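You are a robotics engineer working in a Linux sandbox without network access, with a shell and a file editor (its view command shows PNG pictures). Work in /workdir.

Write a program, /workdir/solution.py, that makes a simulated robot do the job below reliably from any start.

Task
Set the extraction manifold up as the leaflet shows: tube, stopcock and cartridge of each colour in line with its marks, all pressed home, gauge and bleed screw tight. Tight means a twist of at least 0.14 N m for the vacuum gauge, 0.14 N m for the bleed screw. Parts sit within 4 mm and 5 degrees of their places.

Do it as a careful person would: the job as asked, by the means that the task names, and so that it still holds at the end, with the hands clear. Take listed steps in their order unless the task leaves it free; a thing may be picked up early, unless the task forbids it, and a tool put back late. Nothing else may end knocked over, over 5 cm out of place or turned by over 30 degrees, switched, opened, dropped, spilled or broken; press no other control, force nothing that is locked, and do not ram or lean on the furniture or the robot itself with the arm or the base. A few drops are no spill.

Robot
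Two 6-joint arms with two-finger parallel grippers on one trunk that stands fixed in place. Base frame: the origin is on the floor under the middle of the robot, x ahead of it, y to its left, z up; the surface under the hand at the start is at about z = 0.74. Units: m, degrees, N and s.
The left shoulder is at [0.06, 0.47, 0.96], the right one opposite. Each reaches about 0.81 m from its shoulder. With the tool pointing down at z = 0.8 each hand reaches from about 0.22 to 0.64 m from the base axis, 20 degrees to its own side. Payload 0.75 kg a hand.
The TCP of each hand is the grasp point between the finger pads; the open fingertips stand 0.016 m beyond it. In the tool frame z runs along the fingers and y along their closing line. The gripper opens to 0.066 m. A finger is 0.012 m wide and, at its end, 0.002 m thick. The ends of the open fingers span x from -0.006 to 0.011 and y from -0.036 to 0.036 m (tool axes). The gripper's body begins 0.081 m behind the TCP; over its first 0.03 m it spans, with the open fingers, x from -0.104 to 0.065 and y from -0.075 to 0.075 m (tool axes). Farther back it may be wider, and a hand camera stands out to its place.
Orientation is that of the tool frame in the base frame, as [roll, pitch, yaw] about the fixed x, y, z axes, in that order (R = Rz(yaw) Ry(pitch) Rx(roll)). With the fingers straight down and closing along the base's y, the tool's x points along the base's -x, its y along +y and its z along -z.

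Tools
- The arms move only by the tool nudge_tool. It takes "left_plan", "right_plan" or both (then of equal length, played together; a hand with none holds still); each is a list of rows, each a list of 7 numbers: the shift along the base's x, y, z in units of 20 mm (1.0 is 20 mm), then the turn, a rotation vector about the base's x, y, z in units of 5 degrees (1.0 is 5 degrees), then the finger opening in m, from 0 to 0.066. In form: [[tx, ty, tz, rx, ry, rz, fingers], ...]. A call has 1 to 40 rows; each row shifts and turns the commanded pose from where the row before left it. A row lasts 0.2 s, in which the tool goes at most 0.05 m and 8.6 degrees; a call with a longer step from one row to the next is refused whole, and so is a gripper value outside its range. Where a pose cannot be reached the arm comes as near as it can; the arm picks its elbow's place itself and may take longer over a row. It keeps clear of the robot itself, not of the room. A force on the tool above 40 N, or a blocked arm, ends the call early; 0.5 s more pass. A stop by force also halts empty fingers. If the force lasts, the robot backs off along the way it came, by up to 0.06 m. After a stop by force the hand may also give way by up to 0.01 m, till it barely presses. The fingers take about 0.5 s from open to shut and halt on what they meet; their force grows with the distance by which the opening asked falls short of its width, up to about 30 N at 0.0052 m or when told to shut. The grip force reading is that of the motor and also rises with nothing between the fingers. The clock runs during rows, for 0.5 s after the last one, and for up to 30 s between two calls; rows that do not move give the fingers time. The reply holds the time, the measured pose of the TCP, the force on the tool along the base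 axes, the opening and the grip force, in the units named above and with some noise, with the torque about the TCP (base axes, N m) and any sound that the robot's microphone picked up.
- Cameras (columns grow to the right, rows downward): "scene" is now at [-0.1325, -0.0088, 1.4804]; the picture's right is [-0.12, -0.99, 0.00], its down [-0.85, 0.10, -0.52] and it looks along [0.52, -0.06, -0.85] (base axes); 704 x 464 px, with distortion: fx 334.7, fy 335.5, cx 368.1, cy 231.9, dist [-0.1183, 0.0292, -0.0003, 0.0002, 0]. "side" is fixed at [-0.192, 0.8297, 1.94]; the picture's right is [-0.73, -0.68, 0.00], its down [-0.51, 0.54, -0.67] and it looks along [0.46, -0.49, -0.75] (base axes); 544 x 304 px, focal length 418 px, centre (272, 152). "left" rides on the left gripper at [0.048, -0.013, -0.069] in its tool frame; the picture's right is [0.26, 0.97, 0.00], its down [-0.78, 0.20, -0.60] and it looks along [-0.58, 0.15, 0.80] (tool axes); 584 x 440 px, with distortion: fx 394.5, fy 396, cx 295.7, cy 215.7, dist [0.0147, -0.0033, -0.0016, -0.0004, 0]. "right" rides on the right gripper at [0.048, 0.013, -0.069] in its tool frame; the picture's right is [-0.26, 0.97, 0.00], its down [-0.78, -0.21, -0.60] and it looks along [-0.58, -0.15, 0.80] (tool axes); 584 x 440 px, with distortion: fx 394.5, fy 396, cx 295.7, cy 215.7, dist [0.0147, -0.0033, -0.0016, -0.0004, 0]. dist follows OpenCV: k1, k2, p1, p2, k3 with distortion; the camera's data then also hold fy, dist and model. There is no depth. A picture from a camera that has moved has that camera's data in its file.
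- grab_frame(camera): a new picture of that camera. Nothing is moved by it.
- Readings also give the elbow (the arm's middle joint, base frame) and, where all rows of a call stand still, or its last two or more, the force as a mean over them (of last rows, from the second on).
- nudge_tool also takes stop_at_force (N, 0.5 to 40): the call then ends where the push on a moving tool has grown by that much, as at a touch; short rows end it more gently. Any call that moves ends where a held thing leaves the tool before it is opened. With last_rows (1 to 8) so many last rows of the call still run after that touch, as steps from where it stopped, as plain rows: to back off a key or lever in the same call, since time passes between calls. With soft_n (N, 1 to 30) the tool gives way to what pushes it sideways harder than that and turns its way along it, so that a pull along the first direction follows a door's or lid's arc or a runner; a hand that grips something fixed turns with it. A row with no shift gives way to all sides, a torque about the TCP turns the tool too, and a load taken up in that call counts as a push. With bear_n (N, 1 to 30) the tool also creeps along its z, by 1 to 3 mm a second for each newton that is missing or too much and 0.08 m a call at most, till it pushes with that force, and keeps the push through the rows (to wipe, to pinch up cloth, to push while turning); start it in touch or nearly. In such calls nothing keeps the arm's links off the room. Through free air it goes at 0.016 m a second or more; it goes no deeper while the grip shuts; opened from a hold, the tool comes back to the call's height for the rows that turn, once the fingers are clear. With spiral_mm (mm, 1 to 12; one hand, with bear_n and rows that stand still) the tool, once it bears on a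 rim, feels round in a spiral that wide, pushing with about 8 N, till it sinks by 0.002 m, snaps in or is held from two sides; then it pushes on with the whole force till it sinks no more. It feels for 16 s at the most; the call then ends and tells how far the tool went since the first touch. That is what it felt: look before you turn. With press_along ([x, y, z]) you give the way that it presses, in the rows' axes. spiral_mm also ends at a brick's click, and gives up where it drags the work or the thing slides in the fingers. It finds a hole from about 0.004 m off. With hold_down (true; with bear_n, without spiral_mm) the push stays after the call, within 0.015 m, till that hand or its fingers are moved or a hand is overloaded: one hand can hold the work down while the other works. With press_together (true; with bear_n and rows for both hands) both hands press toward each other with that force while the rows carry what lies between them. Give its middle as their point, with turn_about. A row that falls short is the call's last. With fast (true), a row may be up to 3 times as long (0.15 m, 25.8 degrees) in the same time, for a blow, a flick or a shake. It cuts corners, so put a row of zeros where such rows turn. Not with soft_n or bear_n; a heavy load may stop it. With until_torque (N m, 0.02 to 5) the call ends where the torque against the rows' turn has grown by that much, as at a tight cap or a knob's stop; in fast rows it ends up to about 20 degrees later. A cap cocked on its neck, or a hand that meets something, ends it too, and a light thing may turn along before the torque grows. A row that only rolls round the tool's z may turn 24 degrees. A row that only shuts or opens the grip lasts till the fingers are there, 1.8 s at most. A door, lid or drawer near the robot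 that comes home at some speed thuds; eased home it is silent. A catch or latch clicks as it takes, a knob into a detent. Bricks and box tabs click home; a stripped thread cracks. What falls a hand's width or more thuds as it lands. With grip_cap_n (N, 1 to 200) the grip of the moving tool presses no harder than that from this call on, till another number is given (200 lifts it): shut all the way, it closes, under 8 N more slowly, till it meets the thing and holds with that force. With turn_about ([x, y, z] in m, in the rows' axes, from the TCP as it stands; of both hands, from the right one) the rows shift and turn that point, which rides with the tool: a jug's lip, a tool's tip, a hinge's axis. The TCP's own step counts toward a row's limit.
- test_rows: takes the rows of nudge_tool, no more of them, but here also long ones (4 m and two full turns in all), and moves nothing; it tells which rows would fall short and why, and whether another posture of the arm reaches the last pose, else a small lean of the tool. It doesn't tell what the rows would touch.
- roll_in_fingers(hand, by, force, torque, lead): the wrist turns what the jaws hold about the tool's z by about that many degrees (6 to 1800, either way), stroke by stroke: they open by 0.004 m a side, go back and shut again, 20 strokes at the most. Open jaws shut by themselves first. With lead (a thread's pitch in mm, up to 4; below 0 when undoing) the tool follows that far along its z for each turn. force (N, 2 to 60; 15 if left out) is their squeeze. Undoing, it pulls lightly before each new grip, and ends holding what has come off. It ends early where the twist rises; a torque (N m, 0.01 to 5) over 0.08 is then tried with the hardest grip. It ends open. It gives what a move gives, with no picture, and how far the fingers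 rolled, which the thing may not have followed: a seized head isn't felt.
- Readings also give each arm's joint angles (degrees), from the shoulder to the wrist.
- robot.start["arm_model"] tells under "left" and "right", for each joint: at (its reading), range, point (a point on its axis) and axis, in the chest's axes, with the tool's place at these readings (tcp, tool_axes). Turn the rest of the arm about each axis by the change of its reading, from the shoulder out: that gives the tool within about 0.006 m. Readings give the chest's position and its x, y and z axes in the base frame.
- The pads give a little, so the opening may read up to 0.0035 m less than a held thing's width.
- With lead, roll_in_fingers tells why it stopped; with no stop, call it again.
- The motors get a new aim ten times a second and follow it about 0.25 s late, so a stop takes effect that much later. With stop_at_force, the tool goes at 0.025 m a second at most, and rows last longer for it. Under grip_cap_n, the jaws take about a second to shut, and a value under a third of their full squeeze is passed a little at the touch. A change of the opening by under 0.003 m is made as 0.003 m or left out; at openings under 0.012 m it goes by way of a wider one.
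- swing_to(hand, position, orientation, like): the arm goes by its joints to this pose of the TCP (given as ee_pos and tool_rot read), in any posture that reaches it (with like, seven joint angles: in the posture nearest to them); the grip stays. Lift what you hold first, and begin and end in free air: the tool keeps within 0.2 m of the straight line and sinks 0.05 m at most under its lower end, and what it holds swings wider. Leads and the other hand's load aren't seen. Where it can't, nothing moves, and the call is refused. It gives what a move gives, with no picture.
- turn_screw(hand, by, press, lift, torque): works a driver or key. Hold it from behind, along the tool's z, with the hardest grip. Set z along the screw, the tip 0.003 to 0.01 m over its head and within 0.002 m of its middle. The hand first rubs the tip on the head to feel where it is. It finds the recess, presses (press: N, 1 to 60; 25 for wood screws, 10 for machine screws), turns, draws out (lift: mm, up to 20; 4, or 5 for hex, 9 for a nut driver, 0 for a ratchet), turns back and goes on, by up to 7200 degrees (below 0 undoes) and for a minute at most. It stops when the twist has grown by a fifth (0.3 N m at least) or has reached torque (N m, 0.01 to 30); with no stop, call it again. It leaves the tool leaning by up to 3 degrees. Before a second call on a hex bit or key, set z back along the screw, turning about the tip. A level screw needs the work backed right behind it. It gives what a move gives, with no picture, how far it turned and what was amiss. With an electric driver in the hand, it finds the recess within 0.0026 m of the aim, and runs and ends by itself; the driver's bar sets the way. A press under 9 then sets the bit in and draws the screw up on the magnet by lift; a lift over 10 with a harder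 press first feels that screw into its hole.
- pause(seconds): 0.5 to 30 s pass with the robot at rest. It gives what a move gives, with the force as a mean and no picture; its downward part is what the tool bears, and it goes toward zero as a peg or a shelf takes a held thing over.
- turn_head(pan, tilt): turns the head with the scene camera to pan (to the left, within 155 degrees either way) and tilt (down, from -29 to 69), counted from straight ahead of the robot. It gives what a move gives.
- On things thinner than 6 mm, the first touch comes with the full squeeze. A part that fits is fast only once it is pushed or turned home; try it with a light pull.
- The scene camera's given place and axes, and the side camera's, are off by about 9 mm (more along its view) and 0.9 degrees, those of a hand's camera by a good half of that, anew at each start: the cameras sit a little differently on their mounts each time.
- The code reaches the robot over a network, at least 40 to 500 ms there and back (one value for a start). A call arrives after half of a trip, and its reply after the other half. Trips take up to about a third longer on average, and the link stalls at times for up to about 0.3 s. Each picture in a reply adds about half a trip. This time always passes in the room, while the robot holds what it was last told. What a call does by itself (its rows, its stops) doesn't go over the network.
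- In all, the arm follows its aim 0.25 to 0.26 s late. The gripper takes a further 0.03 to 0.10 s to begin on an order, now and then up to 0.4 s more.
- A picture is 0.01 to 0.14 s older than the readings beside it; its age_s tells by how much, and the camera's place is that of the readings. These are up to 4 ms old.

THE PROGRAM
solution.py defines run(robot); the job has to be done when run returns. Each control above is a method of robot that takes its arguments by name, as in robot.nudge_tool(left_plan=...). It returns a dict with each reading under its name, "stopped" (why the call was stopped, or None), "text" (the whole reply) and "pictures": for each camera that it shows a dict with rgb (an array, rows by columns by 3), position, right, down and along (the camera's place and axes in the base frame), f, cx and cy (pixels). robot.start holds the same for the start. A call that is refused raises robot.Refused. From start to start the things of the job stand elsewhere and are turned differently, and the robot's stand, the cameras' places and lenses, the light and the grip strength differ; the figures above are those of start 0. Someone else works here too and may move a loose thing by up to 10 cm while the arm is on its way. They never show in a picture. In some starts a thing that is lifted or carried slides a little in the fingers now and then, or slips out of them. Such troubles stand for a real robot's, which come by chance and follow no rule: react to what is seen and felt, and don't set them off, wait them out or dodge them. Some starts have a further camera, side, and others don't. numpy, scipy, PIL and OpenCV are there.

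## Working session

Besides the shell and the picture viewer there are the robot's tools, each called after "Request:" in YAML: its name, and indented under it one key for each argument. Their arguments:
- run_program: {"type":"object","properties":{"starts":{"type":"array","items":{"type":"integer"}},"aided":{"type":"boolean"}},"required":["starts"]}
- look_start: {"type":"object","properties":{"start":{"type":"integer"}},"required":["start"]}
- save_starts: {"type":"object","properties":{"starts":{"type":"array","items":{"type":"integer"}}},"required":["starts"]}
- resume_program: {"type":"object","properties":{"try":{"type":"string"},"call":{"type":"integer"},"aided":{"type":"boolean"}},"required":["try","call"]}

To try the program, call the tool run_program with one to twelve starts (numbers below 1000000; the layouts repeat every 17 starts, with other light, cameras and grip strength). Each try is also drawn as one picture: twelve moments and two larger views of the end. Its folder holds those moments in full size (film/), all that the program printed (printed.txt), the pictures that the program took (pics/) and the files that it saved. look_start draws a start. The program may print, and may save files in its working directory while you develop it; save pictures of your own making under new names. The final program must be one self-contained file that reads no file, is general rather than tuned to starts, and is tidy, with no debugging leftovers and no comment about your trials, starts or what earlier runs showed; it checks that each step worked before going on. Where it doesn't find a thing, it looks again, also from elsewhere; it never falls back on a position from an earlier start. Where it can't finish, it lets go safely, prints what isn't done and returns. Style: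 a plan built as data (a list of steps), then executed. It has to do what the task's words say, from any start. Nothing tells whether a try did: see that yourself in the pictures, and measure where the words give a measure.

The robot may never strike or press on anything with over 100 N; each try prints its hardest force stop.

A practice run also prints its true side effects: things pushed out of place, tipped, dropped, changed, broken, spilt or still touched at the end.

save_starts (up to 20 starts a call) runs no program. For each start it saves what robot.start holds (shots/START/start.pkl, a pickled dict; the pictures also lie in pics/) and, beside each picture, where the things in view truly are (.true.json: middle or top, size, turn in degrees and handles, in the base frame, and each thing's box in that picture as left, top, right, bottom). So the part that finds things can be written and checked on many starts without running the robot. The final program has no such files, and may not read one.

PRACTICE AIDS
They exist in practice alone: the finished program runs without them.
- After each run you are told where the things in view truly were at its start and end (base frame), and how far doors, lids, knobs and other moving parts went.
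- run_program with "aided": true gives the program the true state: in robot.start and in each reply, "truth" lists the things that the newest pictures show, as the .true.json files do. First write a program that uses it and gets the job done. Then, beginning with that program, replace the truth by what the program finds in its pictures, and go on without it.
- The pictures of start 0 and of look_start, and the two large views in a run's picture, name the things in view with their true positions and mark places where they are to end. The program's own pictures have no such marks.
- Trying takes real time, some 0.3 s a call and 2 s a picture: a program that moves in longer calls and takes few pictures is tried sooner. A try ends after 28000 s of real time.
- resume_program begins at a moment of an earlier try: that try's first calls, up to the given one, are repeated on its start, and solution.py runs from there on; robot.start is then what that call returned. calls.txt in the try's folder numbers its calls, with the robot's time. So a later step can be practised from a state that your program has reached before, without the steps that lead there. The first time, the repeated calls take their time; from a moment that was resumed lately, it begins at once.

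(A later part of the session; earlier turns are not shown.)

```bash
cd /workdir/dev; cat p5_arm.py p6_bench.py
```

```text
# ----------------------------------------------------------------------------------------------
# The arms
# ----------------------------------------------------------------------------------------------

WIDEST = 0.066
# Its weight lets each joint sag below its command, and friction leaves it some play about that.
SAG = np.radians([0.0, -0.9, -0.5, 0.0, 0.1, 0.0])
PLAY = np.radians([0.14, 1.2, 0.25, 0.17, 0.3, 0.15])
SAG_DOUBT = np.radians([0.08, 0.4, 0.3, 0.3, 0.3, 0.1])
# How much the end of a move scatters, and how far off the command may be after a call led by force.
SCATTER = np.r_[[0.7 * MM] * 3, np.radians([0.14] * 3)]
AIM_DOUBT = np.r_[[8 * MM] * 3, np.radians([1.0] * 3)]


def spin(axis, angle):
    return turn(np.eye(3)[axis] * angle)


def heading_of(tool):
    return np.degrees(np.arctan2(-tool[0, 1], tool[1, 1]))


class Linkage:
    """The geometry of an arm: waist, shoulder, elbow and a spherical wrist."""

    def __init__(self, start, side):
        model = start["arm_model"][side]
        points = np.array(model["point"])
        self.shoulder = np.array(start["chest position"]) + points[1]
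        self.upper, self.fore, self.hand = np.linalg.norm(
            np.diff([points[1], points[3], points[5], model["tcp"]], axis=0), axis=1)
        self.crank = np.arccos((points[3] - points[1])[2] / self.upper) * np.sign(
            np.cross(UP, points[3] - points[1]) @ model["axis"][1]) - np.radians(model["at"][1])
        self.limits = np.radians(np.delete(model["range"], 2, 0))

    def tool(self, joints):
        waist = spin(2, joints[0])
        upper, fore = waist @ spin(1, joints[1] + self.crank), waist @ spin(1, joints[1] + joints[2])
        rotation = fore @ spin(2, joints[3]) @ spin(1, joints[4]) @ spin(2, joints[5])
        return pose(self.shoulder + self.upper * upper[:, 2] + self.fore * fore[:, 2] + self.hand * rotation[:, 2],
                    rotation)

    def stretch(self, tools):
        """The wrist's distance from the shoulder, as a share of the most there can be."""
        wrists = tools[..., :3, 3] - self.hand * tools[..., :3, 2]
        return np.linalg.norm(wrists - self.shoulder, axis=-1) / (self.upper + self.fore)

    def joints(self, tool):
        x, y, z = tool[:3, 3] - self.hand * tool[:3, 2] - self.shoulder
        distance = min(np.sqrt(x * x + y * y + z * z), 0.998 * (self.upper + self.fore))
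        slope = np.arctan2(np.hypot(x, y), z)
        upper = slope - np.arccos((distance ** 2 + self.upper ** 2 - self.fore ** 2) / (2 * distance * self.upper))
        fore = slope + np.arccos((distance ** 2 + self.fore ** 2 - self.upper ** 2) / (2 * distance * self.fore))
        waist = np.arctan2(y, x)
        wrist = (spin(2, waist) @ spin(1, fore)).T @ tool[:3, :3]
        return np.array([waist, upper - self.crank, fore - upper + self.crank, np.arctan2(wrist[1, 2], wrist[0, 2]),
                         np.arccos(np.clip(wrist[2, 2], -1, 1)), np.arctan2(wrist[2, 1], -wrist[2, 0])])

    def jacobian(self, joints):
        base = self.tool(joints)
        moved = [self.tool(joints + 1e-5 * axis) for axis in np.eye(6)]
        return np.array([np.r_[m[:3, 3] - base[:3, 3], turn_vector(m[:3, :3] @ base[:3, :3].T)] for m in moved]).T / 1e-5

    def between(self, start, end, step):
        """Poses from start to end, turning the way round that the wrist allows."""
        rolled = self.joints(end) - self.joints(start)
        swing = np.degrees(rolled[0] - rolled[5])
        swing = np.radians(swing + wrap(heading_of(end) - heading_of(start) - swing))
        rest = turn_vector(spin(2, -swing) @ end[:3, :3] @ start[:3, :3].T)
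        shift = end[:3, 3] - start[:3, 3]
        count = int(max(np.linalg.norm(shift), 0.27 * np.hypot(swing, np.linalg.norm(rest))) / step) + 1
        return [pose(start[:3, 3] + t * shift, spin(2, t * swing) @ turn(t * rest) @ start[:3, :3])
                for t in np.arange(1, count + 1) / count]


class Arm:
    """Moves one arm to poses as its motors read them. A Kalman filter follows the sag and the play of
    its joints, and the error in what it takes the standing command to be."""

    def __init__(self, robot, side):
        self.robot, self.side = robot, side
        self.linkage = Linkage(robot.start, side)
        self.note(robot.start)
        self.opening, self.sag, self.play = WIDEST, SAG, PLAY
        self.doubt = np.diag(np.r_[SAG_DOUBT, 0.3 * PLAY, np.zeros(6)] ** 2)
        self.forget_aim()

    def note(self, reply):
        rotation = Rotation.from_euler("xyz", reply[self.side + "_tool_rot"], degrees=True).as_matrix()
        self.reading = pose(reply[self.side + "_ee_pos"], rotation)
        self.joints = self.linkage.joints(self.reading)
        self.width, self.reply = reply[self.side + "_grip_width"], reply
        return reply

    def forget_aim(self):
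        """For when the robot has moved its command by itself."""
        self.aim = self.linkage.tool(self.joints + self.sag)
        self.doubt[12:], self.doubt[:, 12:] = 0, 0
        self.doubt[12:, 12:] = np.diag(AIM_DOUBT ** 2)

    def send(self, aims, **options):
        """Commands one pose after the other; returns why the robot stopped, if it did."""
        rows = []
        for aim in aims:
            shift, swing = aim[:3, 3] - self.aim[:3, 3], turn_vector(aim[:3, :3] @ self.aim[:3, :3].T)
            parts = int(max(np.linalg.norm(shift) / 0.048, np.degrees(np.linalg.norm(swing)) / 8.3)) + 1
            rows += [[*map(float, np.r_[shift / 0.02, np.degrees(swing) / 5] / parts), self.opening]] * parts
            self.aim = aim
        for first in range(0, len(rows), 40):
            reply = self.note(self.robot.nudge_tool(**{self.side + "_plan": rows[first:first + 40]}, **options))
            if reply["stopped"]:
                self.forget_aim()
                return reply["stopped"]
        return None

    def glide(self, *targets, step=25 * MM, free=True, **options):
        """Goes through the targets on straight lines. In free air the miss at the end is learnt from."""
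        path = [self.reading]
        for target in targets:
            path += self.linkage.between(path[-1], target, step)
        began, last, way, aims = self.joints, self.joints, np.zeros(6), []
        for joints in map(self.linkage.joints, path[1:]):
            moving = np.abs(joints - last) > np.radians(0.06)
            way = np.where(moving, np.sign(joints - last), way)
            if not aims:
                aims.append(self.linkage.tool(last + self.sag + 0.8 * way * self.play))
            last = np.where(moving, joints, last)
            aims.append(self.linkage.tool(last + self.sag + way * self.play))
        stopped = self.send(aims + aims[-1:], **options)
        change = min(np.abs(self.joints - began).max() / np.radians(40), 1)
        self.doubt[:12, :12] += np.diag(np.r_[SAG_DOUBT, 0.2 * PLAY] ** 2) * (change ** 2 + 0.003)
        if free and not stopped:
            moved = self.joints - began
            self._learn(np.where(way, way, np.sign(moved) * (np.abs(moved) > np.radians(0.2))))
        return stopped

    def _learn(self, way):
        """A joint that has just moved stands at one end of its play."""
        known, to_joints = way != 0, np.linalg.inv(self.linkage.jacobian(self.joints))
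        slopes = np.hstack([np.eye(6), np.diag(way), -to_joints])[known]
        surprise = (self.linkage.joints(self.aim) - self.joints - self.sag - way * self.play)[known]
        noise = (to_joints * SCATTER ** 2) @ to_joints.T + np.eye(6) * np.radians(0.07) ** 2
        gain = self.doubt @ slopes.T @ np.linalg.inv(slopes @ self.doubt @ slopes.T + noise[np.ix_(known, known)])
        sag, play, shift, swing = np.split(gain @ surprise, [6, 12, 15])
        self.doubt = self.doubt - gain @ slopes @ self.doubt
        self.sag, self.play = self.sag + sag, np.clip(self.play + play, 0.2 * PLAY, 3 * PLAY)
        self.aim = pose(self.aim[:3, 3] + shift, turn(swing) @ self.aim[:3, :3])

    def miss(self, target, point=(0, 0, 0)):
        """How far a point of the tool is from where the target puts it; height counts half, and a
        degree as a millimetre."""
        swing = np.degrees(np.linalg.norm(turn_vector(target[:3, :3] @ self.reading[:3, :3].T)))
        return max(np.linalg.norm((apply(target, point) - apply(self.reading, point)) * (1, 1, 0.5)), swing * MM)

    def reach(self, *targets, within=2 * MM, step=25 * MM, point=(0, 0, 0)):
        """Glides through the targets and corrects until the last one is met."""
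        for attempt in range(6):
            if attempt and self.miss(targets[-1], point) < within:
                break
            stopped = self.glide(*(targets[-1:] if attempt else targets), step=step)
            if stopped:
                raise Trouble(f"the {self.side} arm was stopped: {stopped}")

    def grip(self, opening, **options):
        self.opening = float(np.clip(opening, 0, WIDEST))
        self.send([self.aim], **options)
# ----------------------------------------------------------------------------------------------
# The map of the bench
# ----------------------------------------------------------------------------------------------

MAP_CENTRE, MAP_REACH, MAP_CELL = np.array([0.5, 0.0]), np.array([0.4, 0.75]), 5 * MM


def silhouette(picture, thing, grow):
    """The pixels that a thing may cover."""
    pixels = picture.project(apply(thing.frame, thing.model.corners)).clip(-2000, 2000)
    mask = np.zeros(picture.colours.shape[:2], np.uint8)
    cv2.fillConvexPoly(mask, cv2.convexHull(np.rint(pixels).astype(np.int32)), 1)
    return cv2.dilate(mask, np.ones((2 * grow + 1, 2 * grow + 1))) > 0


class Bench:
    """Where the things stand, and where the bench is bare."""

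    def __init__(self, robot):
        self.robot = robot
        self.tank, self.carrier, self.lid, self.leaflet = make_tank(), make_carrier(), make_lid(), make_leaflet()
        self.racks = [make_rack(kind) for kind in RACKS]
        self.bare = None

    @property
    def things(self):
        return [self.tank, self.carrier, self.lid, *self.racks, self.leaflet]

    def survey(self):
        """Finds all things in the scene camera's picture; returns those that it doesn't find."""
        picture = Picture(self.robot.grab_frame(camera="scene")["pictures"]["scene"])
        kinds = kinds_in(picture)
        bare, missing = kinds["bench"].copy(), []
        for group in ([self.lid], [self.tank], [self.carrier], list(self.racks), [self.leaflet]):
            while group:
                (score, frame), thing = max(((self._search(picture, kinds, t), t) for t in group), key=lambda f: f[0][0])
                group.remove(thing)
                thing.frame, thing.score = frame, score
                if score < 0.3:
                    missing.append(thing)
                elif thing is not self.leaflet:
                    bare[silhouette(picture, thing, 3)] = 1
                    for image in kinds.values():
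                        image[silhouette(picture, thing, 0)] = 0
        xs, ys = [np.arange(c - r, c + r, MAP_CELL) for c, r in zip(MAP_CENTRE, MAP_REACH)]
        pixels = picture.project(np.stack(np.meshgrid(xs, ys, [BENCH], indexing="ij"), -1)[:, :, 0])
        self.bare = cv2.medianBlur(((picture.sample(pixels, bare) > 0.5) & picture.shows(pixels)).astype(np.uint8), 3)
        return missing

    def _search(self, picture, kinds, thing):
        if thing is self.leaflet:
            return search_bench(picture, kinds, thing.probes, (0.8, 0), (0.2, 0.4), np.arange(-120, -59, 3), 6 * MM, 1)[0]
        yaws = np.arange(0, 360, 4) if thing in (self.lid, self.carrier) else np.arange(-180, 0, 4)
        score, frame = search_bench(picture, kinds, thing.probes, (0.48, 0), (0.3, 0.58), yaws, 4 * MM, 1)[0]
        return search_bench(picture, kinds, thing.probes, frame[:2, 3], (0.01, 0.01),
                            yaw_of(frame) + np.arange(-5, 6), 1.5 * MM, 1)[0]
```

```bash
cd /workdir/dev; cat p7_hand.py p8_racks.py p9_plan.py
```

```text
# ----------------------------------------------------------------------------------------------
# The hands: arms that see
# ----------------------------------------------------------------------------------------------

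STRETCH = 0.975
# Slack of a fit (mm, degrees) and its searches (pixels): at a first look, and at a look soon after another.
FIRST_LOOK = {"slack": (12, 12, 6, 2, 2, 4), "searches": (48, 16, 6, 4)}
NEXT_LOOK = {"slack": (4, 4, 3, 0.7, 0.7, 1), "searches": (16, 6, 4)}
Load = namedtuple("Load", "model grip slack")


def hand_points(opening):
    """Points all over the fingers, the camera and the front of the gripper, in the tool's axes."""
    points = []
    for z in np.arange(16, -61, -5.0):
        half, thick = min(5 + 0.28 * (16 - z), 17.6) + 10 * (z < -32), min(1.7 + 0.436 * (16 - z), 26)
        middle = max(3.5 - 0.078 * (16 - z), 0)
        points += [(middle + x, side * (opening / MM / 2 + y), z)
                   for side in (1, -1) for x in (-half, 0, half) for y in (0.1 * (16 - z), thick)]
    points += [(x, y, z) for x, z in ((32, -82), (48, -69), (66, -56), (78, -74)) for y in np.arange(-36, 37, 9)]
    points += [(x, y, -81) for x in np.linspace(-104, 65, 9) for y in np.linspace(-75, 75, 9)]
    return np.array(points) * MM


def sound(fit):
    return fit.support > 0.45 and fit.weakest > 0.25 and fit.doubt < 2.5 * MM


class Hand(Arm):
    """An arm that works in the map's axes, with its readings corrected by what its camera sees."""

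    def __init__(self, robot, side, bench):
        super().__init__(robot, side)
        self.bench = bench
        self.skew, self.offset = np.eye(3), np.zeros(3)
        self.load = None
        self.mount, self.bench_colour, self.mount_support = None, None, 0.0
        self.calibrate(robot.start["pictures"][side])

    def calibrate(self, data):
        """Learns from a picture of the open fingers how the camera really sits on the hand."""
        picture = Picture(data)
        picture.frame = inverse(self.reading) @ picture.frame
        fit = Fit(picture, fingers(WIDEST), [], np.eye(4), (8, 8, 8, 0.7, 0.7, 0.7), searches=(64, 24, 8, 4))
        if fit.support >= self.mount_support:
            self.mount, self.bench_colour = inverse(fit.frame) @ picture.frame, picture.bench
            self.mount_support = fit.support

    @property
    def tool(self):
        return pose(self.reading[:3, 3] + self.offset, self.skew @ self.reading[:3, :3])

    def raw(self, targets):
        """The readings at which the tool is at the targets."""
        readings = np.array(targets)
        readings[..., :3, 3] -= self.offset
        readings[..., :3, :3] = self.skew.T @ readings[..., :3, :3]
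        return readings

    def stretch(self, targets):
        return self.linkage.stretch(self.raw(targets))

    def bearing(self, place):
        """The heading from the shoulder to a place."""
        x, y = place[:2] - self.linkage.shoulder[:2]
        return np.degrees(np.arctan2(y, x))

    # Seeing

    def grab(self):
        return self.robot.grab_frame(camera=self.side)["pictures"][self.side]

    def picture(self):
        return Picture(self.grab(), self.tool @ self.mount, self.bench_colour)

    def scene(self, without):
        """What the camera may see besides one model."""
        scene = [(fingers(self.width), self.tool)]
        scene += [(t.model, t.frame) for t in self.bench.things if np.linalg.norm((t.frame - self.tool)[:3, 3]) < 0.45]
        if self.load:
            scene.append((self.load.model, self.tool @ self.load.grip))
        return [(model, frame) for model, frame in scene if model is not without]

    def find(self, picture, thing, focus=(0, 0, 0), manner=FIRST_LOOK):
        """The fit of a thing at its place on the map or else some way from it, if there is a sound one."""
        others = self.scene(thing.model)
        fit = Fit(picture, thing.model, others, thing.frame, pivot=focus, **manner)
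        if not sound(fit):
            guesses = search_bench(picture, kinds_in(picture), thing.probes, thing.frame[:2, 3], (0.12, 0.12),
                                   yaw_of(thing.frame) + np.arange(-30, 31, 3), 3 * MM, base=thing.frame[2, 3])
            fits = [Fit(picture, thing.model, others, guess, pivot=focus, **FIRST_LOOK) for _, guess in guesses]
            fit = max(fits, key=lambda f: sound(f) * f.support)
        return fit if sound(fit) else None

    def settle(self, thing, seen, yaw_known=False):
        """The thing stands level at a known height, which corrects the hand; the hand then places the thing."""
        in_tool = inverse(self.tool) @ seen
        upright = planar(0, 0, yaw_of(thing.frame if yaw_known else seen))[:3, :3]
        self.skew = upright @ seen[:3, :3].T @ self.skew
        self.offset[2] += thing.frame[2, 3] - (self.tool @ in_tool)[2, 3]
        thing.move_to(self.tool @ in_tool)

    def look(self, thing, focus=(0, 0, 0), manner=NEXT_LOOK):
        """Places the thing anew on the map, and the load in the hand, from one picture."""
        picture = self.picture()
        if self.load:
            self.regard_load(picture)
        fit = self.find(picture, thing, focus, manner)
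        if not fit:
            raise Lost(thing)
        self.settle(thing, fit.frame)
        return fit

    def regard_load(self, picture):
        model, grip, slack = self.load
        pivot = inverse(grip)[:3, 3]
        fit = Fit(picture, model, self.scene(model), self.tool @ grip, slack, pivot, searches=(16, 6, 4))
        if fit.support > 0.4:
            self.load = Load(model, inverse(self.tool) @ fit.frame, slack)
        return fit

    def view(self, place, heading, tilt, distance):
        """A pose from which the place shows just beyond the gap between the fingertips."""
        ray = unit(np.array([20, 0, 16]) * MM - self.mount[:3, 3])
        return self.within_reach(tool_pose(place, heading, tilt) @ pose(-self.mount[:3, 3] - distance * ray))

    # Moving

    def within_reach(self, target):
        """The target, drawn toward the shoulder as far as need be."""
        while self.stretch(target) > STRETCH:
            target = pose(unit((self.linkage.shoulder - target[:3, 3]) * (1, 1, 0)) * 5 * MM) @ target
        return target

    def clearance(self, tools, points, without=()):
        """How near the points, given in the tool's axes, come to the bench or to a thing on it."""
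        points = np.vstack([apply(tool, points) for tool in tools])
        least = points[:, 2].min() - BENCH
        for thing in self.bench.things:
            if thing not in without:
                local = apply(inverse(thing.frame), points)
                corners = thing.bulk.corners
                near = ((local > corners.min(0) - least) & (local < corners.max(0) + least)).all(1)
                least = min(least, thing.bulk.gap(local[near]).min(initial=least))
        return least

    def go(self, *targets, within=2 * MM, **options):
        self.reach(*self.raw(targets), within=within, **options)

    def travel(self, target, within=4 * MM):
        """Goes to the target, rising as far as it takes to pass over everything on the way."""
        start, points = self.tool, hand_points(self.opening)
        if self.load:
            points = np.vstack([points, apply(self.load.grip, self.load.model.edges(UP)[0][::4])])
        for height in np.arange(max(start[2, 3], target[2, 3]), BENCH + 0.4, 0.015):
            first, last = [lift(height - end[2, 3]) @ end for end in (start, target)]
            route = [self.within_reach(p) for p in [first] + self.linkage.between(first, last, 20 * MM)]
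            if self.clearance(route, points) > 18 * MM:
                break
        self.go(*route, target, within=within, step=40 * MM)

    def park(self):
        x, y, _ = self.linkage.shoulder
        self.travel(tool_pose((x + 0.24, y, BENCH + 0.29), 0), within=40 * MM)
# ----------------------------------------------------------------------------------------------
# Reading the racks
# ----------------------------------------------------------------------------------------------

def shown(picture, kinds, frame, points, kind):
    """For each row of points of a thing (mm), how much of it looks like a kind of surface."""
    pixels = picture.project(apply(frame, np.array(points) * MM))
    return (picture.sample(pixels, kinds[kind]) * picture.shows(pixels)).mean(1)


def read_rack(picture, kinds, others, kind, rough):
    """Takes the rack for one of this kind; returns how well that holds, the rack and its fit."""
    rack = make_rack(kind)
    frame = search_bench(picture, kinds, rack.probes, rough[:2, 3], (0.045, 0.045),
                         yaw_of(rough) + np.arange(-10, 11, 2), 2 * MM, 1)[0][1]
    slots, certainty = (np.arange(5) - 2) * RACK_PITCH, 1.0
    for _ in range(2):
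        if kind != "screw":
            band = [[(x + dx, 0, RACKS[kind][3] + BANDS[kind] + dz) for dx in (-3, 0, 3) for dz in (-5, -2, 2, 5)]
                    for x in slots]
            evidence = np.array([shown(picture, kinds, frame, band, colour) for colour in COLOURS]).T
            order = linear_sum_assignment(-evidence)[1]
            rack, certainty = make_rack(kind, [COLOURS[k] for k in order]), np.sort(evidence[range(5), order])[1]
        fit = Fit(picture, rack.model, others, frame, **FIRST_LOOK)
        frame = fit.frame
    if kind == "stopcock":
        handles = [[(x, -13, z) for z in (20, 23, 26)] for x in slots]
        certainty = min(certainty, shown(picture, kinds, frame, handles, "vivid").mean())
    return sound(fit) * (certainty > 0.3) * fit.support, rack, fit


def inspect_rack(hand, rack):
    """Learns from close by what a rack holds. Its direction on the map corrects the hand's."""
    place = rack.frame[:3, 3] + UP * 0.6 * rack.model.corners[:, 2].max()
    facing = hand.bearing(place) + wrap(2 * (yaw_of(rack.frame) + 90 - hand.bearing(place))) / 2
    turned = rack.frame @ planar(0, 0, 180)
    readings = [("screw", rack.frame), ("screw", turned)] if GAUGE in rack.holds else [
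        ("tube", rack.frame), ("cartridge", rack.frame), ("stopcock", rack.frame), ("stopcock", turned)]
    for swing, tilt, distance in ((0, 25, 0.235), (20, 15, 0.27), (-20, 30, 0.25)):
        hand.travel(hand.view(place, facing + swing, tilt, distance), within=10 * MM)
        picture = hand.picture()
        kinds, others = kinds_in(picture), hand.scene(rack.model)
        (score, read, fit), frame = max(((read_rack(picture, kinds, others, *r), r[1]) for r in readings),
                                        key=lambda found: found[0][0])
        if score > 0.7:
            read.frame = frame
            hand.bench.racks[hand.bench.racks.index(rack)] = read
            hand.settle(read, fit.frame, yaw_known=True)
            return read
    raise Lost(rack)
# ----------------------------------------------------------------------------------------------
# Choosing grasps, and where the tank should stand
# ----------------------------------------------------------------------------------------------

PAD = np.array([2, 0, 6]) * MM
# How high a thing is taken, how wide it is there and how far the fingers open for it (mm); from which
# sides (None if it is round) and with what tilts; how far it is lifted over its seat on the way in.
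Handling = namedtuple("Handling", "height width opening headings tilts rise")
HANDLING = {
    "carrier": Handling(52, 38, 58, (0, 180), (0, 10, 20, 30, -10, -20, -30), 125),
    "tube": Handling(67, 16, 28, None, (0, 8, 16, 24), 85),
    "lid": Handling(51, 26, 46, (0, 180), (0, 10, 20, 30, -10, -20, -30), 60),
    "gauge": Handling(30, 40, 58, None, (0, 10, 20, 30, 40), 35),
    "bleed screw": Handling(28, 25.4, 42, None, (0, 10, 20, 30, 40), 35),
    "stopcock": Handling(29, 12, 24, (90, 78, 102, 65, 115, -90, -65, -115), (0, 10, 20, 28, 35), 35),
    "cartridge": Handling(58, 15.3, 28, None, (0, 10, 20, 28, 35, 42), 40),
}
# Where the open tank may be taken by a wall: x, y, heading, the most tilt, and what a metre of way costs there.
Wall = namedtuple("Wall", "x y heading tilt price")
LONG_WALLS = [Wall(x * way, y, 90 - 90 * way, 40 if x == -100 else 28, 1 + abs(x) / 25)
              for x in (-100, -55, 0, 55, 100) for y in (-36, 36) for way in (1, -1)]
END_WALLS = [Wall(x, 0, heading, 40, 7) for x in (-137, 137) for heading in (90, -90)]
WALL_HEIGHT, REGRASP = 88, 0.3


def held_at(point, heading, tilt):
    """The tool's pose when its pads hold the point (mm)."""
    return tool_pose(np.array(point) * MM, heading, tilt) @ pose(-PAD)


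def grips_for(kind):
    """The tool's poses in a thing's axes, each with a cost for being awkward."""
    handling = HANDLING[kind]
    for heading in handling.headings or (0,):
        for tilt in handling.tilts:
            aside = abs(heading - 90) if kind == "stopcock" else 0
            yield held_at((0, 0, handling.height), heading, tilt), 0.15 * (tilt / 40) ** 2 + 0.05 * (tilt < 0) + aside / 1500


class Stands:
    """Places and directions that a thing may have on the bench, as arrays that broadcast."""

    def __init__(self, x, y, yaw, limit=STRETCH):
        self.x, self.y, self.yaw, self.limit = x, y, yaw, limit

    @classmethod
    def at(cls, frame):
        return cls(*frame[:2, 3], yaw_of(frame))

    def place(self, point):
        cos, sin = np.cos(np.radians(self.yaw)), np.sin(np.radians(self.yaw))
        return self.x + cos * point[0] - sin * point[1], self.y + sin * point[0] + cos * point[1]

    def strain(self, hand, seat, grip, is_round=False, most_roll=150):
        """What it costs the hand to hold a thing at that seat of each stand; infinite if it cannot."""
        wrist = grip @ pose(-UP * hand.linkage.hand)
        x, y, z = hand.linkage.shoulder + hand.offset + hand.linkage.hand * (UP - hand.skew.T @ UP) * (-1, -1, 0)
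        xs, ys = self.place((seat if is_round else seat @ wrist)[:3, 3])
        away = np.hypot(xs - x, ys - y) + is_round * wrist[0, 3]
        stretch = np.hypot(away, BENCH + (seat @ wrist)[2, 3] - z) / (hand.linkage.upper + hand.linkage.fore)
        roll = 0 if is_round else wrap(np.degrees(np.arctan2(ys - y, xs - x)) - self.yaw - heading_of(seat @ grip))
        cost = 30 * np.maximum(stretch - 0.9, 0) ** 2 + 10 * np.maximum(0.42 - stretch, 0) ** 2
        return np.where((stretch < self.limit) & (np.abs(roll) < most_roll), cost, np.inf)

    def room(self, free):
        """How far the tank at each stand is from the nearest place on the map that is not free."""
        distances = cv2.distanceTransform(np.pad(free, 1), cv2.DIST_L2, 5)[1:-1, 1:-1]
        distances = (distances - cv2.distanceTransform(1 - free, cv2.DIST_L2, 5)) * MAP_CELL
        least = np.inf
        for point in product(np.linspace(-0.14, 0.14, 13), (-0.039, 0, 0.039)):
            cells = [np.rint((v - corner) / MAP_CELL).astype(int).clip(0, count - 1)
                     for v, corner, count in zip(self.place(point), MAP_CENTRE - MAP_REACH, free.shape)]
            least = np.minimum(least, distances[cells[0], cells[1]])
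        return least


def footprints(things, margin=0.0):
    """The cells of the map that the things stand on."""
    covered = np.zeros(np.rint(2 * MAP_REACH / MAP_CELL).astype(int), np.uint8)
    for thing in things:
        cells = (apply(thing.frame, thing.outline(margin))[:, :2] - MAP_CENTRE + MAP_REACH) / MAP_CELL
        cv2.fillConvexPoly(covered, np.rint(cells[:, ::-1] * 16).astype(np.int32), 1, shift=4)
    return covered


class Errand(namedtuple("Errand", "kind source part target seat")):
    """A thing or a part of one (then source is its rack) that goes to a seat, given in the target's axes."""

    @property
    def name(self):
        return f"{self.part.colour} {self.kind}" if self.kind in BANDS else self.kind

    @property
    def start(self):
        """Where it is, in its source's axes."""
        return self.source.seat(self.part) if self.part else np.eye(4)

    def effort(self, hands, stands):
        """What the errand costs, at best, with the tank at each stand."""
        handling, best = HANDLING[self.kind], np.inf
        is_round, over = handling.headings is None, lift(handling.rise * MM + STACKING[self.target.name]) @ self.seat
        for hand, (grip, awkward) in product(hands, grips_for(self.kind)):
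            fetch = Stands.at(self.source.frame).strain(hand, lift(0.04) @ self.start, grip, is_round)
            if np.isfinite(fetch):
                best = np.minimum(best, fetch + awkward + stands.strain(hand, over, grip, is_round))
        if self.part in (GAUGE, BLEED):
            upright = held_at((0, 0, handling.height), 0, 0)
            best = best + np.minimum(*[2 * stands.strain(hand, over, upright, True) for hand in hands])
        return best


class Stations:
    """Plans the moves of the open tank, on a grid of stands that has its present one in it."""

    def __init__(self, bench, hands):
        self.bench, self.hands = bench, hands
        (x, y), yaw = bench.tank.frame[:2, 3], yaw_of(bench.tank.frame)
        xs, ys = [v + 0.02 * np.arange(min(round((low - v) / 0.02), 0), max(round((high - v) / 0.02), 0) + 1)
                  for v, low, high in ((x, 0.26, 0.62), (y, -0.24, 0.24))]
        self.shape = (36, len(xs), len(ys))
        self.here = [np.ravel_multi_index((k, np.abs(xs - x).argmin(), np.abs(ys - y).argmin()), self.shape)
                     for k in (0, 18)]
        limit = np.full(self.shape, STRETCH - 0.02)
        limit.flat[self.here] = STRETCH
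        self.stands = Stands(xs[:, None], ys, yaw + 10.0 * np.arange(36)[:, None, None], limit)

    def frame(self, index):
        k, i, j = np.unravel_index(index, self.shape)
        return planar(self.stands.x[i, 0], self.stands.y[j], self.stands.yaw[k, 0, 0], BENCH)

    def next_move(self, phases):
        """Each phase is a list of errands. Returns whether the tank is better taken the other way round,
        and the first move as (hand, wall, frames), which is None if it may stay."""
        bench, costs = self.bench, 0.0
        ground = cv2.erode(bench.bare, np.ones((5, 5)))
        for index in reversed(range(len(phases))):
            gone = [errand.source for phase in phases[:index] for errand in phase if not errand.part]
            obstacles = [t for t in bench.things if t not in bench.tank.stack and t not in gone]
            room = self.stands.room(ground & ~footprints(obstacles) | footprints([bench.tank]))
            empty = bench.carrier in obstacles
            costs, leads, holds = self._spread(costs + self._cost(phases[index], room), room, LONG_WALLS + END_WALLS * empty)
        node = min(self.here[:1 + empty], key=lambda here: costs.flat[here])
        if not np.isfinite(costs.flat[node]):
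            raise Trouble("there is no way to bring the tank within reach")
        turned, node, count, frames = node != self.here[0], leads[node], costs.size, []
        hold = holds[node // count - 1] if node >= count else None
        while node >= count:
            frames.append(self.frame(node % count))
            node = leads[node]
        return turned, hold and (*hold, frames)

    def _cost(self, errands, room):
        """The cost of a phase at each stand; the hands need some room round the racks they take from."""
        cost = 0.3 * ramp(room, 0.02, -0.01) ** 2
        for kind in {errand.kind for errand in errands}:
            alike = sorted((e for e in errands if e.kind == kind), key=lambda e: e.seat[0, 3])
            cost = cost + np.maximum(*[e.effort(self.hands, self.stands) for e in (alike[0], alike[-1])])
            if alike[0].part:
                apart = self.stands.room(1 - footprints([alike[0].source]))
                cost = cost + 0.4 * ramp(apart, 0.04 if kind == "tube" else 0.08, 0) ** 2
        return cost

    def _spread(self, goal_costs, room, walls):
        """The least cost from each stand on, by way of holds on the tank's walls and the moves they allow.
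        Nodes are the stands, first with no hold and then with each; leads gives the next node on the way."""
        count, cells = goal_costs.size, np.arange(goal_costs.size).reshape(self.shape)
        toll = np.where(room > -0.015, 1 + 60 * ramp(room, 0.025, -0.015) ** 3, np.inf)
        holds, edges = [], []
        for hand, wall in product(self.hands, walls):
            grip = held_at((wall.x, wall.y, WALL_HEIGHT + 15), wall.heading, wall.tilt)
            strain = self.stands.strain(hand, np.eye(4), grip, most_roll=115)
            rate = (toll * (wall.price + 3 * strain)).ravel()
            holds.append((hand, wall))
            first, able = len(holds) * count, np.flatnonzero(np.isfinite(rate))
            edges += [(able + first, able, REGRASP + strain.flat[able]), (able, able + first, np.full(len(able), 1e-6))]
            for step in ((1, 0, 0), (0, 1, 0), (0, 0, 1), (0, 1, 1), (0, 1, -1)):
                others = np.roll(np.pad(cells, ((0, 0), (1, 1), (1, 1)), constant_values=-1), step, (0, 1, 2))
                others = others[:, 1:-1, 1:-1].ravel()[able]
                joined = (others >= 0) & np.isfinite(rate[others])
                ends = able[joined], others[joined]
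                weights = 0.01 * np.linalg.norm(step) * (rate[ends[0]] + rate[ends[1]])
                edges += [(ends[0] + first, ends[1] + first, weights), (ends[1] + first, ends[0] + first, weights)]
        goal, goals = (len(holds) + 1) * count, np.flatnonzero(np.isfinite(goal_costs))
        edges.append((np.full(len(goals), goal), goals, goal_costs.flat[goals] + 1e-6))
        sources, targets, weights = map(np.concatenate, zip(*edges))
        costs, leads = dijkstra(csr_matrix((weights, (sources, targets)), (goal + 1, goal + 1)), indices=goal,
                                return_predecessors=True)
        return costs[:count].reshape(self.shape), np.where(leads == goal, -1, leads), holds


def errands_for(bench):
    """For each kind of thing, the errands that are still to be done."""
    seats = {"tube": (bench.carrier, 4), "gauge": (bench.lid, 42), "bleed screw": (bench.lid, 42),
             "stopcock": (bench.lid, 42), "cartridge": (bench.lid, 70)}
    errands = {kind: [] for kind in HANDLING}
    for thing in (bench.carrier, bench.lid):
        if thing not in bench.tank.stack:
            errands[thing.name].append(Errand(thing.name, thing, None, bench.tank, lift(STACKING[thing.name])))
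    for rack in bench.racks:
        for part in rack.holds:
            target, z = seats[part.kind]
            x = (COLOURS.index(part.colour) - 2) * PORT_PITCH if part.kind in BANDS else THREAD_X * (1 - 2 * (part == GAUGE))
            errands[part.kind].append(Errand(part.kind, rack, part, target, pose((x * MM, 0, z * MM))))
    return errands
```

```bash
cd /workdir/dev; cat dbg.py e10.py e12.py t32.py mk.sh m.py
```

```text
import pickle as _pk, time as _time, os as _os, sys as _sys
np.set_printoptions(precision=3, suppress=True, linewidth=200)
_LOG = open('log.txt', 'w'); _REC = []; _S = {'n': 0, 'calls': 0, 'clock': 0.0}
def log(*a): _LOG.write('[%d %.0fs] ' % (_S['calls'], _S['clock']) + ' '.join(str(v) for v in a) + '\n'); _LOG.flush()
def rec(tag, r): _REC.append((tag, r))
def save(): _pk.dump(_REC, open('log.pkl', 'wb'))
def fmt(f): return '(%.1f %.1f %.1f|%.1f %.1f %.1f)' % (*f[:3, 3] * 1e3, *np.degrees(turn_vector(f[:3, :3])))
def _who():
    f, o = _sys._getframe(2), []
    while f and len(o) < 4:
        if f.f_code.co_name[0] not in '<_': o.append(f.f_code.co_name)
        f = f.f_back
    return '<'.join(o)
_fit0 = Fit.__init__
def _fit(self, picture, model, others, guess, *a, **k):
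    _fit0(self, picture, model, others, guess, *a, **k)
    if not hasattr(picture, 'n'): _S['n'] += 1; picture.n = _S['n']; picture.drawn = []
    m = self.matches; who = _who()
    log('   fit p%d %s s%.2f w%.2f d%.2f n%d ch' % (picture.n, who, self.support, self.weakest, self.doubt * 1e3, m.count), (self.change[:3] * 1e3).round(1), np.degrees(self.change[3:]).round(1))
    if 'read_rack' in who and self.support < 0.75: return
    e, q = self._nearest(m.predict(self.frame), 1.0)
    picture.drawn.append((picture.project(apply(self.frame, m.points)), e, q))
    im = np.clip(picture.colours * picture.bench * (170 / picture.bench.mean()), 0, 255).astype('uint8')
    for px, e, q in picture.drawn:
        for p, ee, qq in zip(px, e, q):
            cv2.circle(im, tuple(int(v) for v in np.clip(p, -99, 999) * 16), 12, (0, 255, 0) if abs(ee) < 1.5 and qq > 0.12 else (255, 0, 0) if qq > 0.12 else (0, 200, 255), -1, cv2.LINE_AA, 4)
    im = np.ascontiguousarray(im[::-1, ::-1, ::-1]); cv2.putText(im, 'p%d c%d %s' % (picture.n, _S['calls'], who), (4, 14), 0, 0.42, (0, 255, 255), 1, cv2.LINE_AA)
    cv2.imwrite('p%03d.jpg' % picture.n, im, [1, 88])
Fit.__init__ = _fit
class Spy:
    def __init__(self, robot): self._r = robot
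    def __getattr__(self, name):
        f = getattr(self._r, name)
        if name in ('start', 'Refused'): return f
        def call(*a, **k):
            r = f(*a, **k); _S['calls'] += 1; _S['clock'] = r.get('clock', _S['clock']); _S['last'] = r
            if name != 'grab_frame':
                h = 'left' if 'left_plan' in k or k.get('hand') == 'left' else 'right'; rows = k.get(h + '_plan', [])
                o = {x: v for x, v in k.items() if not x.endswith('plan')}
                log('   ', name[:5], h[0], len(rows), _who(), o or '', 'F', np.array(r[h + '_contact_force']), 'w%.1f' % (r[h + '_grip_width'] * 1e3), 'z%.1f' % (r[h + '_ee_pos'][2] * 1e3), r['stopped'] or '', *[l for l in r['text'].split('\n') if not l.startswith(('left_', 'right_', 'clock', 'chest', 'head', 'left joints', 'right joints'))][:4])
            return r
        return call
_glide0 = Arm.glide
def _glide(self, *t, **k):
    r = _glide0(self, *t, **k); e = self.reading[:3, 3] - t[-1][:3, 3]
    log('      miss', (e * 1e3).round(1), np.degrees(turn_vector(self.reading[:3, :3] @ t[-1][:3, :3].T)).round(1), *(('sag', np.degrees(self.sag).round(2), 'play', np.degrees(self.play).round(2)) if _S.get('kf') else ()))
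    return r
Arm.glide = _glide
def truth(*names):
    for t in _S['last'].get('truth', []):
        if any(n in t['name'] for n in names): log('   TRUE', t['name'], {k: v for k, v in t.items() if k not in ('name', 'box', 'handles')})
def take(hand, rack, part, heading, tilt, height, opening):
    seat=rack.seat(part); focus=seat[:3,3]+UP*height*MM
    def goal(up): return tool_pose(apply(rack.frame,focus)+UP*up,heading,tilt)@pose((-0.002,0,0))
    hand.opening=opening
    hand.travel(goal(0.06)); hand.look(rack,focus,FIRST_LOOK)
    for up in (0.025,0):
        hand.go(goal(up),within=1.5*MM,step=10*MM); hand.look(rack,focus); log('err',fmt(inverse(goal(up))@hand.tool))
    hand.grip(0); held=rack.holds.pop(part)
    hand.load=Load(Model(part_solids(part)),inverse(hand.tool)@rack.frame@seat,(1.5,1.5,2,2,2,2))
    hand.look(rack,focus); log('grip',fmt(hand.load.grip))
    hand.go(lift(0.05)@hand.tool,step=10*MM,within=0.01)
def run(robot):
    robot=Spy(robot); b=Bench(robot); H={h:Hand(robot,h,b) for h in('left','right')}; L,R=H['left'],H['right']; _S['kf']=1
    for h,s in(('left',1),('right',-1)): H[h].reach(tool_pose((0.3,0.47*s,1.03),0),within=0.03)
    robot.turn_head(pan=0,tilt=45); b.survey()
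    rack=[r for r in b.racks if r.frame[1,3]<0 and GAUGE not in r.holds][0]; rack=inspect_rack(R,rack); hand=R; lid=b.lid
    for i,(colour,off,how) in enumerate((('red',(0,0),'bear'),('yellow',(0,0),'spiral'),('green',(2.5,0),'bear'),('blue',(0,3),'spiral'),('purple',(0,0),'rows'))):
        part=Part('stopcock',colour); log('=====',colour,off,how)
        take(hand,rack,part,yaw_of(rack.frame)+90,0,34,0.024)
        seat=pose(((i-2)*0.034,0,0.05)); focus=seat[:3,3]
        def goal(up): return lid.frame@seat@pose((off[0]*MM,off[1]*MM,up))@inverse(hand.load.grip)
        def err(): log('err',fmt(inverse(lid.frame@seat)@hand.tool@hand.load.grip),'grip',fmt(hand.load.grip))
        hand.travel(goal(0.05)); hand.look(lid,focus,FIRST_LOOK)
        for up in(0.02,0.01,0.003):
            hand.go(goal(up),within=1.5*MM,step=10*MM); hand.look(lid,focus); err()
        if how=='rows':
            for k in range(8): hand.send([lift(-0.006)@hand.aim]*3); hand.look(lid,focus); err()
        else:
            hand.send([hand.aim]*(10 if how=='bear' else 3),bear_n=28,press_along=[0,0,-1],**({'spiral_mm':4} if how=='spiral' else {})); hand.forget_aim()
            hand.look(lid,focus); err()
        truth(colour+' stop','lid')
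        if how=='rows': hand.glide(hand.reading,free=False)
        hand.grip(0.024); hand.load=None; lid.holds[part]=((i-2)*34,42); hand.go(lift(0.05)@hand.tool,step=10*MM,within=0.01); hand.look(lid,focus); truth(colour+' stop','lid')
    R.park()
def run(robot):
    robot=Spy(robot); a=Arm(robot,'right'); D=[]
    def cmd(qs,tag):
        st=a.send([a.linkage.tool(q) for q in qs]); r=a.reply
        D.append((tag,np.degrees(qs[-1]),np.degrees(a.joints),np.r_[r['right_contact_force'],r['right_torque']],a.linkage.jacobian(a.joints),a.reading,st)); return st
    a.opening=0
    for xy,tilt in(((0.42,0.0),15),((0.34,-0.1),0),((0.42,0.05),35)):
        hd=np.degrees(np.arctan2(xy[1]+0.47,xy[0]-0.06))
        a.reach(tool_pose((*xy,0.95),hd,tilt),within=0.01); a.reach(tool_pose((*xy,0.775),hd,tilt)); a.glide(tool_pose((*xy,0.752),hd,tilt),free=False,step=5*MM)
        q0=a.linkage.joints(a.aim); cmd([q0]*3,'zero')
        for d in((1,0,0),(2,0,0),(3,0,0),(3,1,0),(3,2,0),(3,2,1),(3,2,0),(3,2,-1),(3,1,-1),(3,1,0),(3,1,1),(2,1,1),(2,1,0),(1,0.5,0),(0,0,0)):
            q=q0+np.radians([0,d[0]*2,d[1]*0.8,0,d[2]*0.8,0]); last=a.linkage.joints(a.aim)
            if cmd([last+(q-last)*t for t in(.33,.67,1,1,1,1)],str(d)): break
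        a.reach(tool_pose((*xy,0.9),hd,tilt),within=0.02)
    _pk.dump(D,open('D.pkl','wb'))
from dv import *
D=pickle.load(open(rundir('016')+'/D.pkl','rb')); np.set_printoptions(precision=2,floatmode='fixed',sign=' ',linewidth=200)
for t,c,q,F,J,T,st in D:
    u=np.array([np.cos(np.radians(q[0])),np.sin(np.radians(q[0])),0]); n=np.cross([0,0,1],u)
    if t=='zero': T0=T; print()
    print('%-12s'%t,(c-q)[[1,2,4]],'Fr %.1f Fz %.1f M %.2f'%(F[:3]@u,F[2],F[3:]@n),'tau',(J.T@F)[[1,2,4]],'dr %.1f dz %.1f dp %.1f'%((T-T0)[:3,3]@u*1e3,(T-T0)[2,3]*1e3,np.degrees((T-T0)[:3,2]@u)),(st or '')[:30])
#!/bin/bash
# mk.sh parts... -> solution.py
cd /workdir/dev; python - "$@" <<'P'
import sys
open('/workdir/solution.py','w').write('\n\n\n'.join(open(p).read().strip('\n') for p in sys.argv[1:])+'\n')
P
python -m py_compile /workdir/solution.py
# m.py run cols scale n n n ... : montage of overlay pictures -> /tmp/a.png
from dv import *
d=rundir(sys.argv[1]); sc=float(sys.argv[3])
sheet([cv2.resize(cv2.imread(d+'/p%03d.jpg'%int(n))[...,::-1],None,fx=sc,fy=sc,interpolation=cv2.INTER_AREA) for n in sys.argv[4:]],int(sys.argv[2]))
```

```bash
cd /workdir/dev; sed -i "s/    a.opening=0$/    Arm(robot,'left').reach(tool_pose((0.3,0.47,1.03),0),within=0.03); a.opening=0/" e12.py; sed -i "s/rundir('016')/rundir('017')/" t32.py; ./mk.sh p1_base.py p2_solids.py p3_vision.py p5_arm.py dbg.py e12.py; cat dv.py; ls /workdir /workdir/runs
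```

```text
import pickle,glob,json,sys,time,numpy as np,cv2
from PIL import Image
np.set_printoptions(precision=3,suppress=True,linewidth=180)
def load(*parts,g=None):
    for p in parts: exec(compile(open('/workdir/dev/'+p).read(),p,'exec'),g)
def rundir(n): return sorted(glob.glob('/workdir/runs/%s*'%n))[-1]
def pics(n):
    out={}
    for t,r in pickle.load(open(rundir(n)+'/log.pkl','rb')):
        for c,p in r.get('pictures',{}).items(): out[t]=(c,p,r)
    return out
def overlay(pic,fits,sc=1,flip=True,tag=''):
    im=np.clip(pic.colours*pic.bench*(170/pic.bench.mean()),0,255).astype('uint8'); im=cv2.resize(im,None,fx=sc,fy=sc,interpolation=cv2.INTER_CUBIC)
    for ft in fits:
        m,f=ft.matches,ft.frame
        px=pic.project(m.points@f[:3,:3].T+f[:3,3]); e,qq=ft._nearest(m.predict(f),1.0)
        for p,ee,q in zip(px,e,qq):
            c=(0,255,0) if abs(ee)<1.5 and q>0.12 else ((255,0,0) if q>0.12 else (0,200,255))
            cv2.circle(im,tuple(int(v) for v in ((p+0.5)*sc-0.5)*16),int(12*sc**.5),c,-1,cv2.LINE_AA,4)
    if flip: im=np.ascontiguousarray(im[::-1,::-1])
    cv2.putText(im,tag,(4,16),0,0.5,(255,255,0),1,cv2.LINE_AA)
    return im
def sheet(ims,cols,fn='/tmp/a.png'):
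    h=max(i.shape[0] for i in ims);w=max(i.shape[1] for i in ims); M=np.zeros((h*((len(ims)+cols-1)//cols),w*cols,3),'uint8')
    for i,im in enumerate(ims): M[(i//cols)*h:(i//cols)*h+im.shape[0],(i%cols)*w:(i%cols)*w+im.shape[1]]=im
    Image.fromarray(M).save(fn)
/workdir:
__pycache__
dev
pics
runs
shots
solution.py
start0

/workdir/runs:
002_start2
003_start0
004_start0
005_start0
006_start0
007_start3
008_start3
009_start0
009_start1
009_start2
009_start3
009_start4
009_start5
009_start6
009_start7
009_start8
010_start10
010_start11
010_start12
010_start13
010_start14
010_start15
010_start16
010_start9
011_start13
012_start13
013_start13
014_start0
015_start0
016_start15
```

Request:
run_program:
  starts: [15]
  aided: true

```text
start 15: the program ran to its end; ended at 59 s after 26 calls; force stops 3, the hardest at 40 N; side effects: none; picture: runs/017_start15/film.png
truly, at the start (base frame, m): manifold tank middle [0.589, -0.06, 0.787], turned 84.0 degrees; tube carrier middle [0.326, 0.31, 0.782], turned -92.0 degrees; manifold lid middle [0.354, -0.283, 0.765], turned -93.0 degrees; red collection tube middle [0.409, 0.193, 0.781], turned -95.0 degrees; yellow collection tube middle [0.42, 0.303, 0.781], turned -95.0 degrees; green collection tube middle [0.406, 0.156, 0.781], turned -95.0 degrees; blue collection tube middle [0.416, 0.266, 0.781], turned -95.0 degrees; purple collection tube middle [0.413, 0.229, 0.781], turned -95.0 degrees; red stopcock middle [0.486, -0.346, 0.766], turned -93.0 degrees; red cartridge middle [0.554, 0.249, 0.781], turned -57.0 degrees; yellow stopcock middle [0.484, -0.383, 0.766], turned -93.0 degrees; yellow cartridge middle [0.614, 0.155, 0.781], turned -57.0 degrees; green stopcock middle [0.49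, -0.272, 0.766], turned -93.0 degrees; green cartridge middle [0.574, 0.218, 0.781], turned -57.0 degrees; blue stopcock middle [0.482, -0.42, 0.766], turned -93.0 degrees; blue cartridge middle [0.534, 0.28, 0.781], turned -57.0 degrees
truly, at the end (base frame, m): manifold tank middle [0.589, -0.06, 0.787], turned 84.0 degrees; tube carrier middle [0.326, 0.31, 0.782], turned -92.0 degrees; manifold lid middle [0.354, -0.283, 0.765], turned -93.0 degrees; red collection tube middle [0.409, 0.193, 0.781], turned -95.0 degrees; yellow collection tube middle [0.42, 0.303, 0.781], turned -95.0 degrees; green collection tube middle [0.406, 0.156, 0.781], turned -95.0 degrees; blue collection tube middle [0.416, 0.266, 0.781], turned -95.0 degrees; purple collection tube middle [0.413, 0.229, 0.781], turned -95.0 degrees; red stopcock middle [0.486, -0.346, 0.766], turned -93.0 degrees; red cartridge middle [0.554, 0.249, 0.781], turned -57.0 degrees; yellow stopcock middle [0.484, -0.383, 0.766], turned -93.0 degrees; yellow cartridge middle [0.614, 0.155, 0.781], turned -57.0 degrees; green stopcock middle [0.49, -0.272, 0.766], turned -93.0 degrees; green cartridge middle [0.574, 0.218, 0.781], turned -57.0 degrees; blue stopcock middle [0.482, -0.42, 0.766], turned -93.0 degrees; blue cartridge middle [0.534, 0.28, 0.781], turned -57.0 degrees
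```

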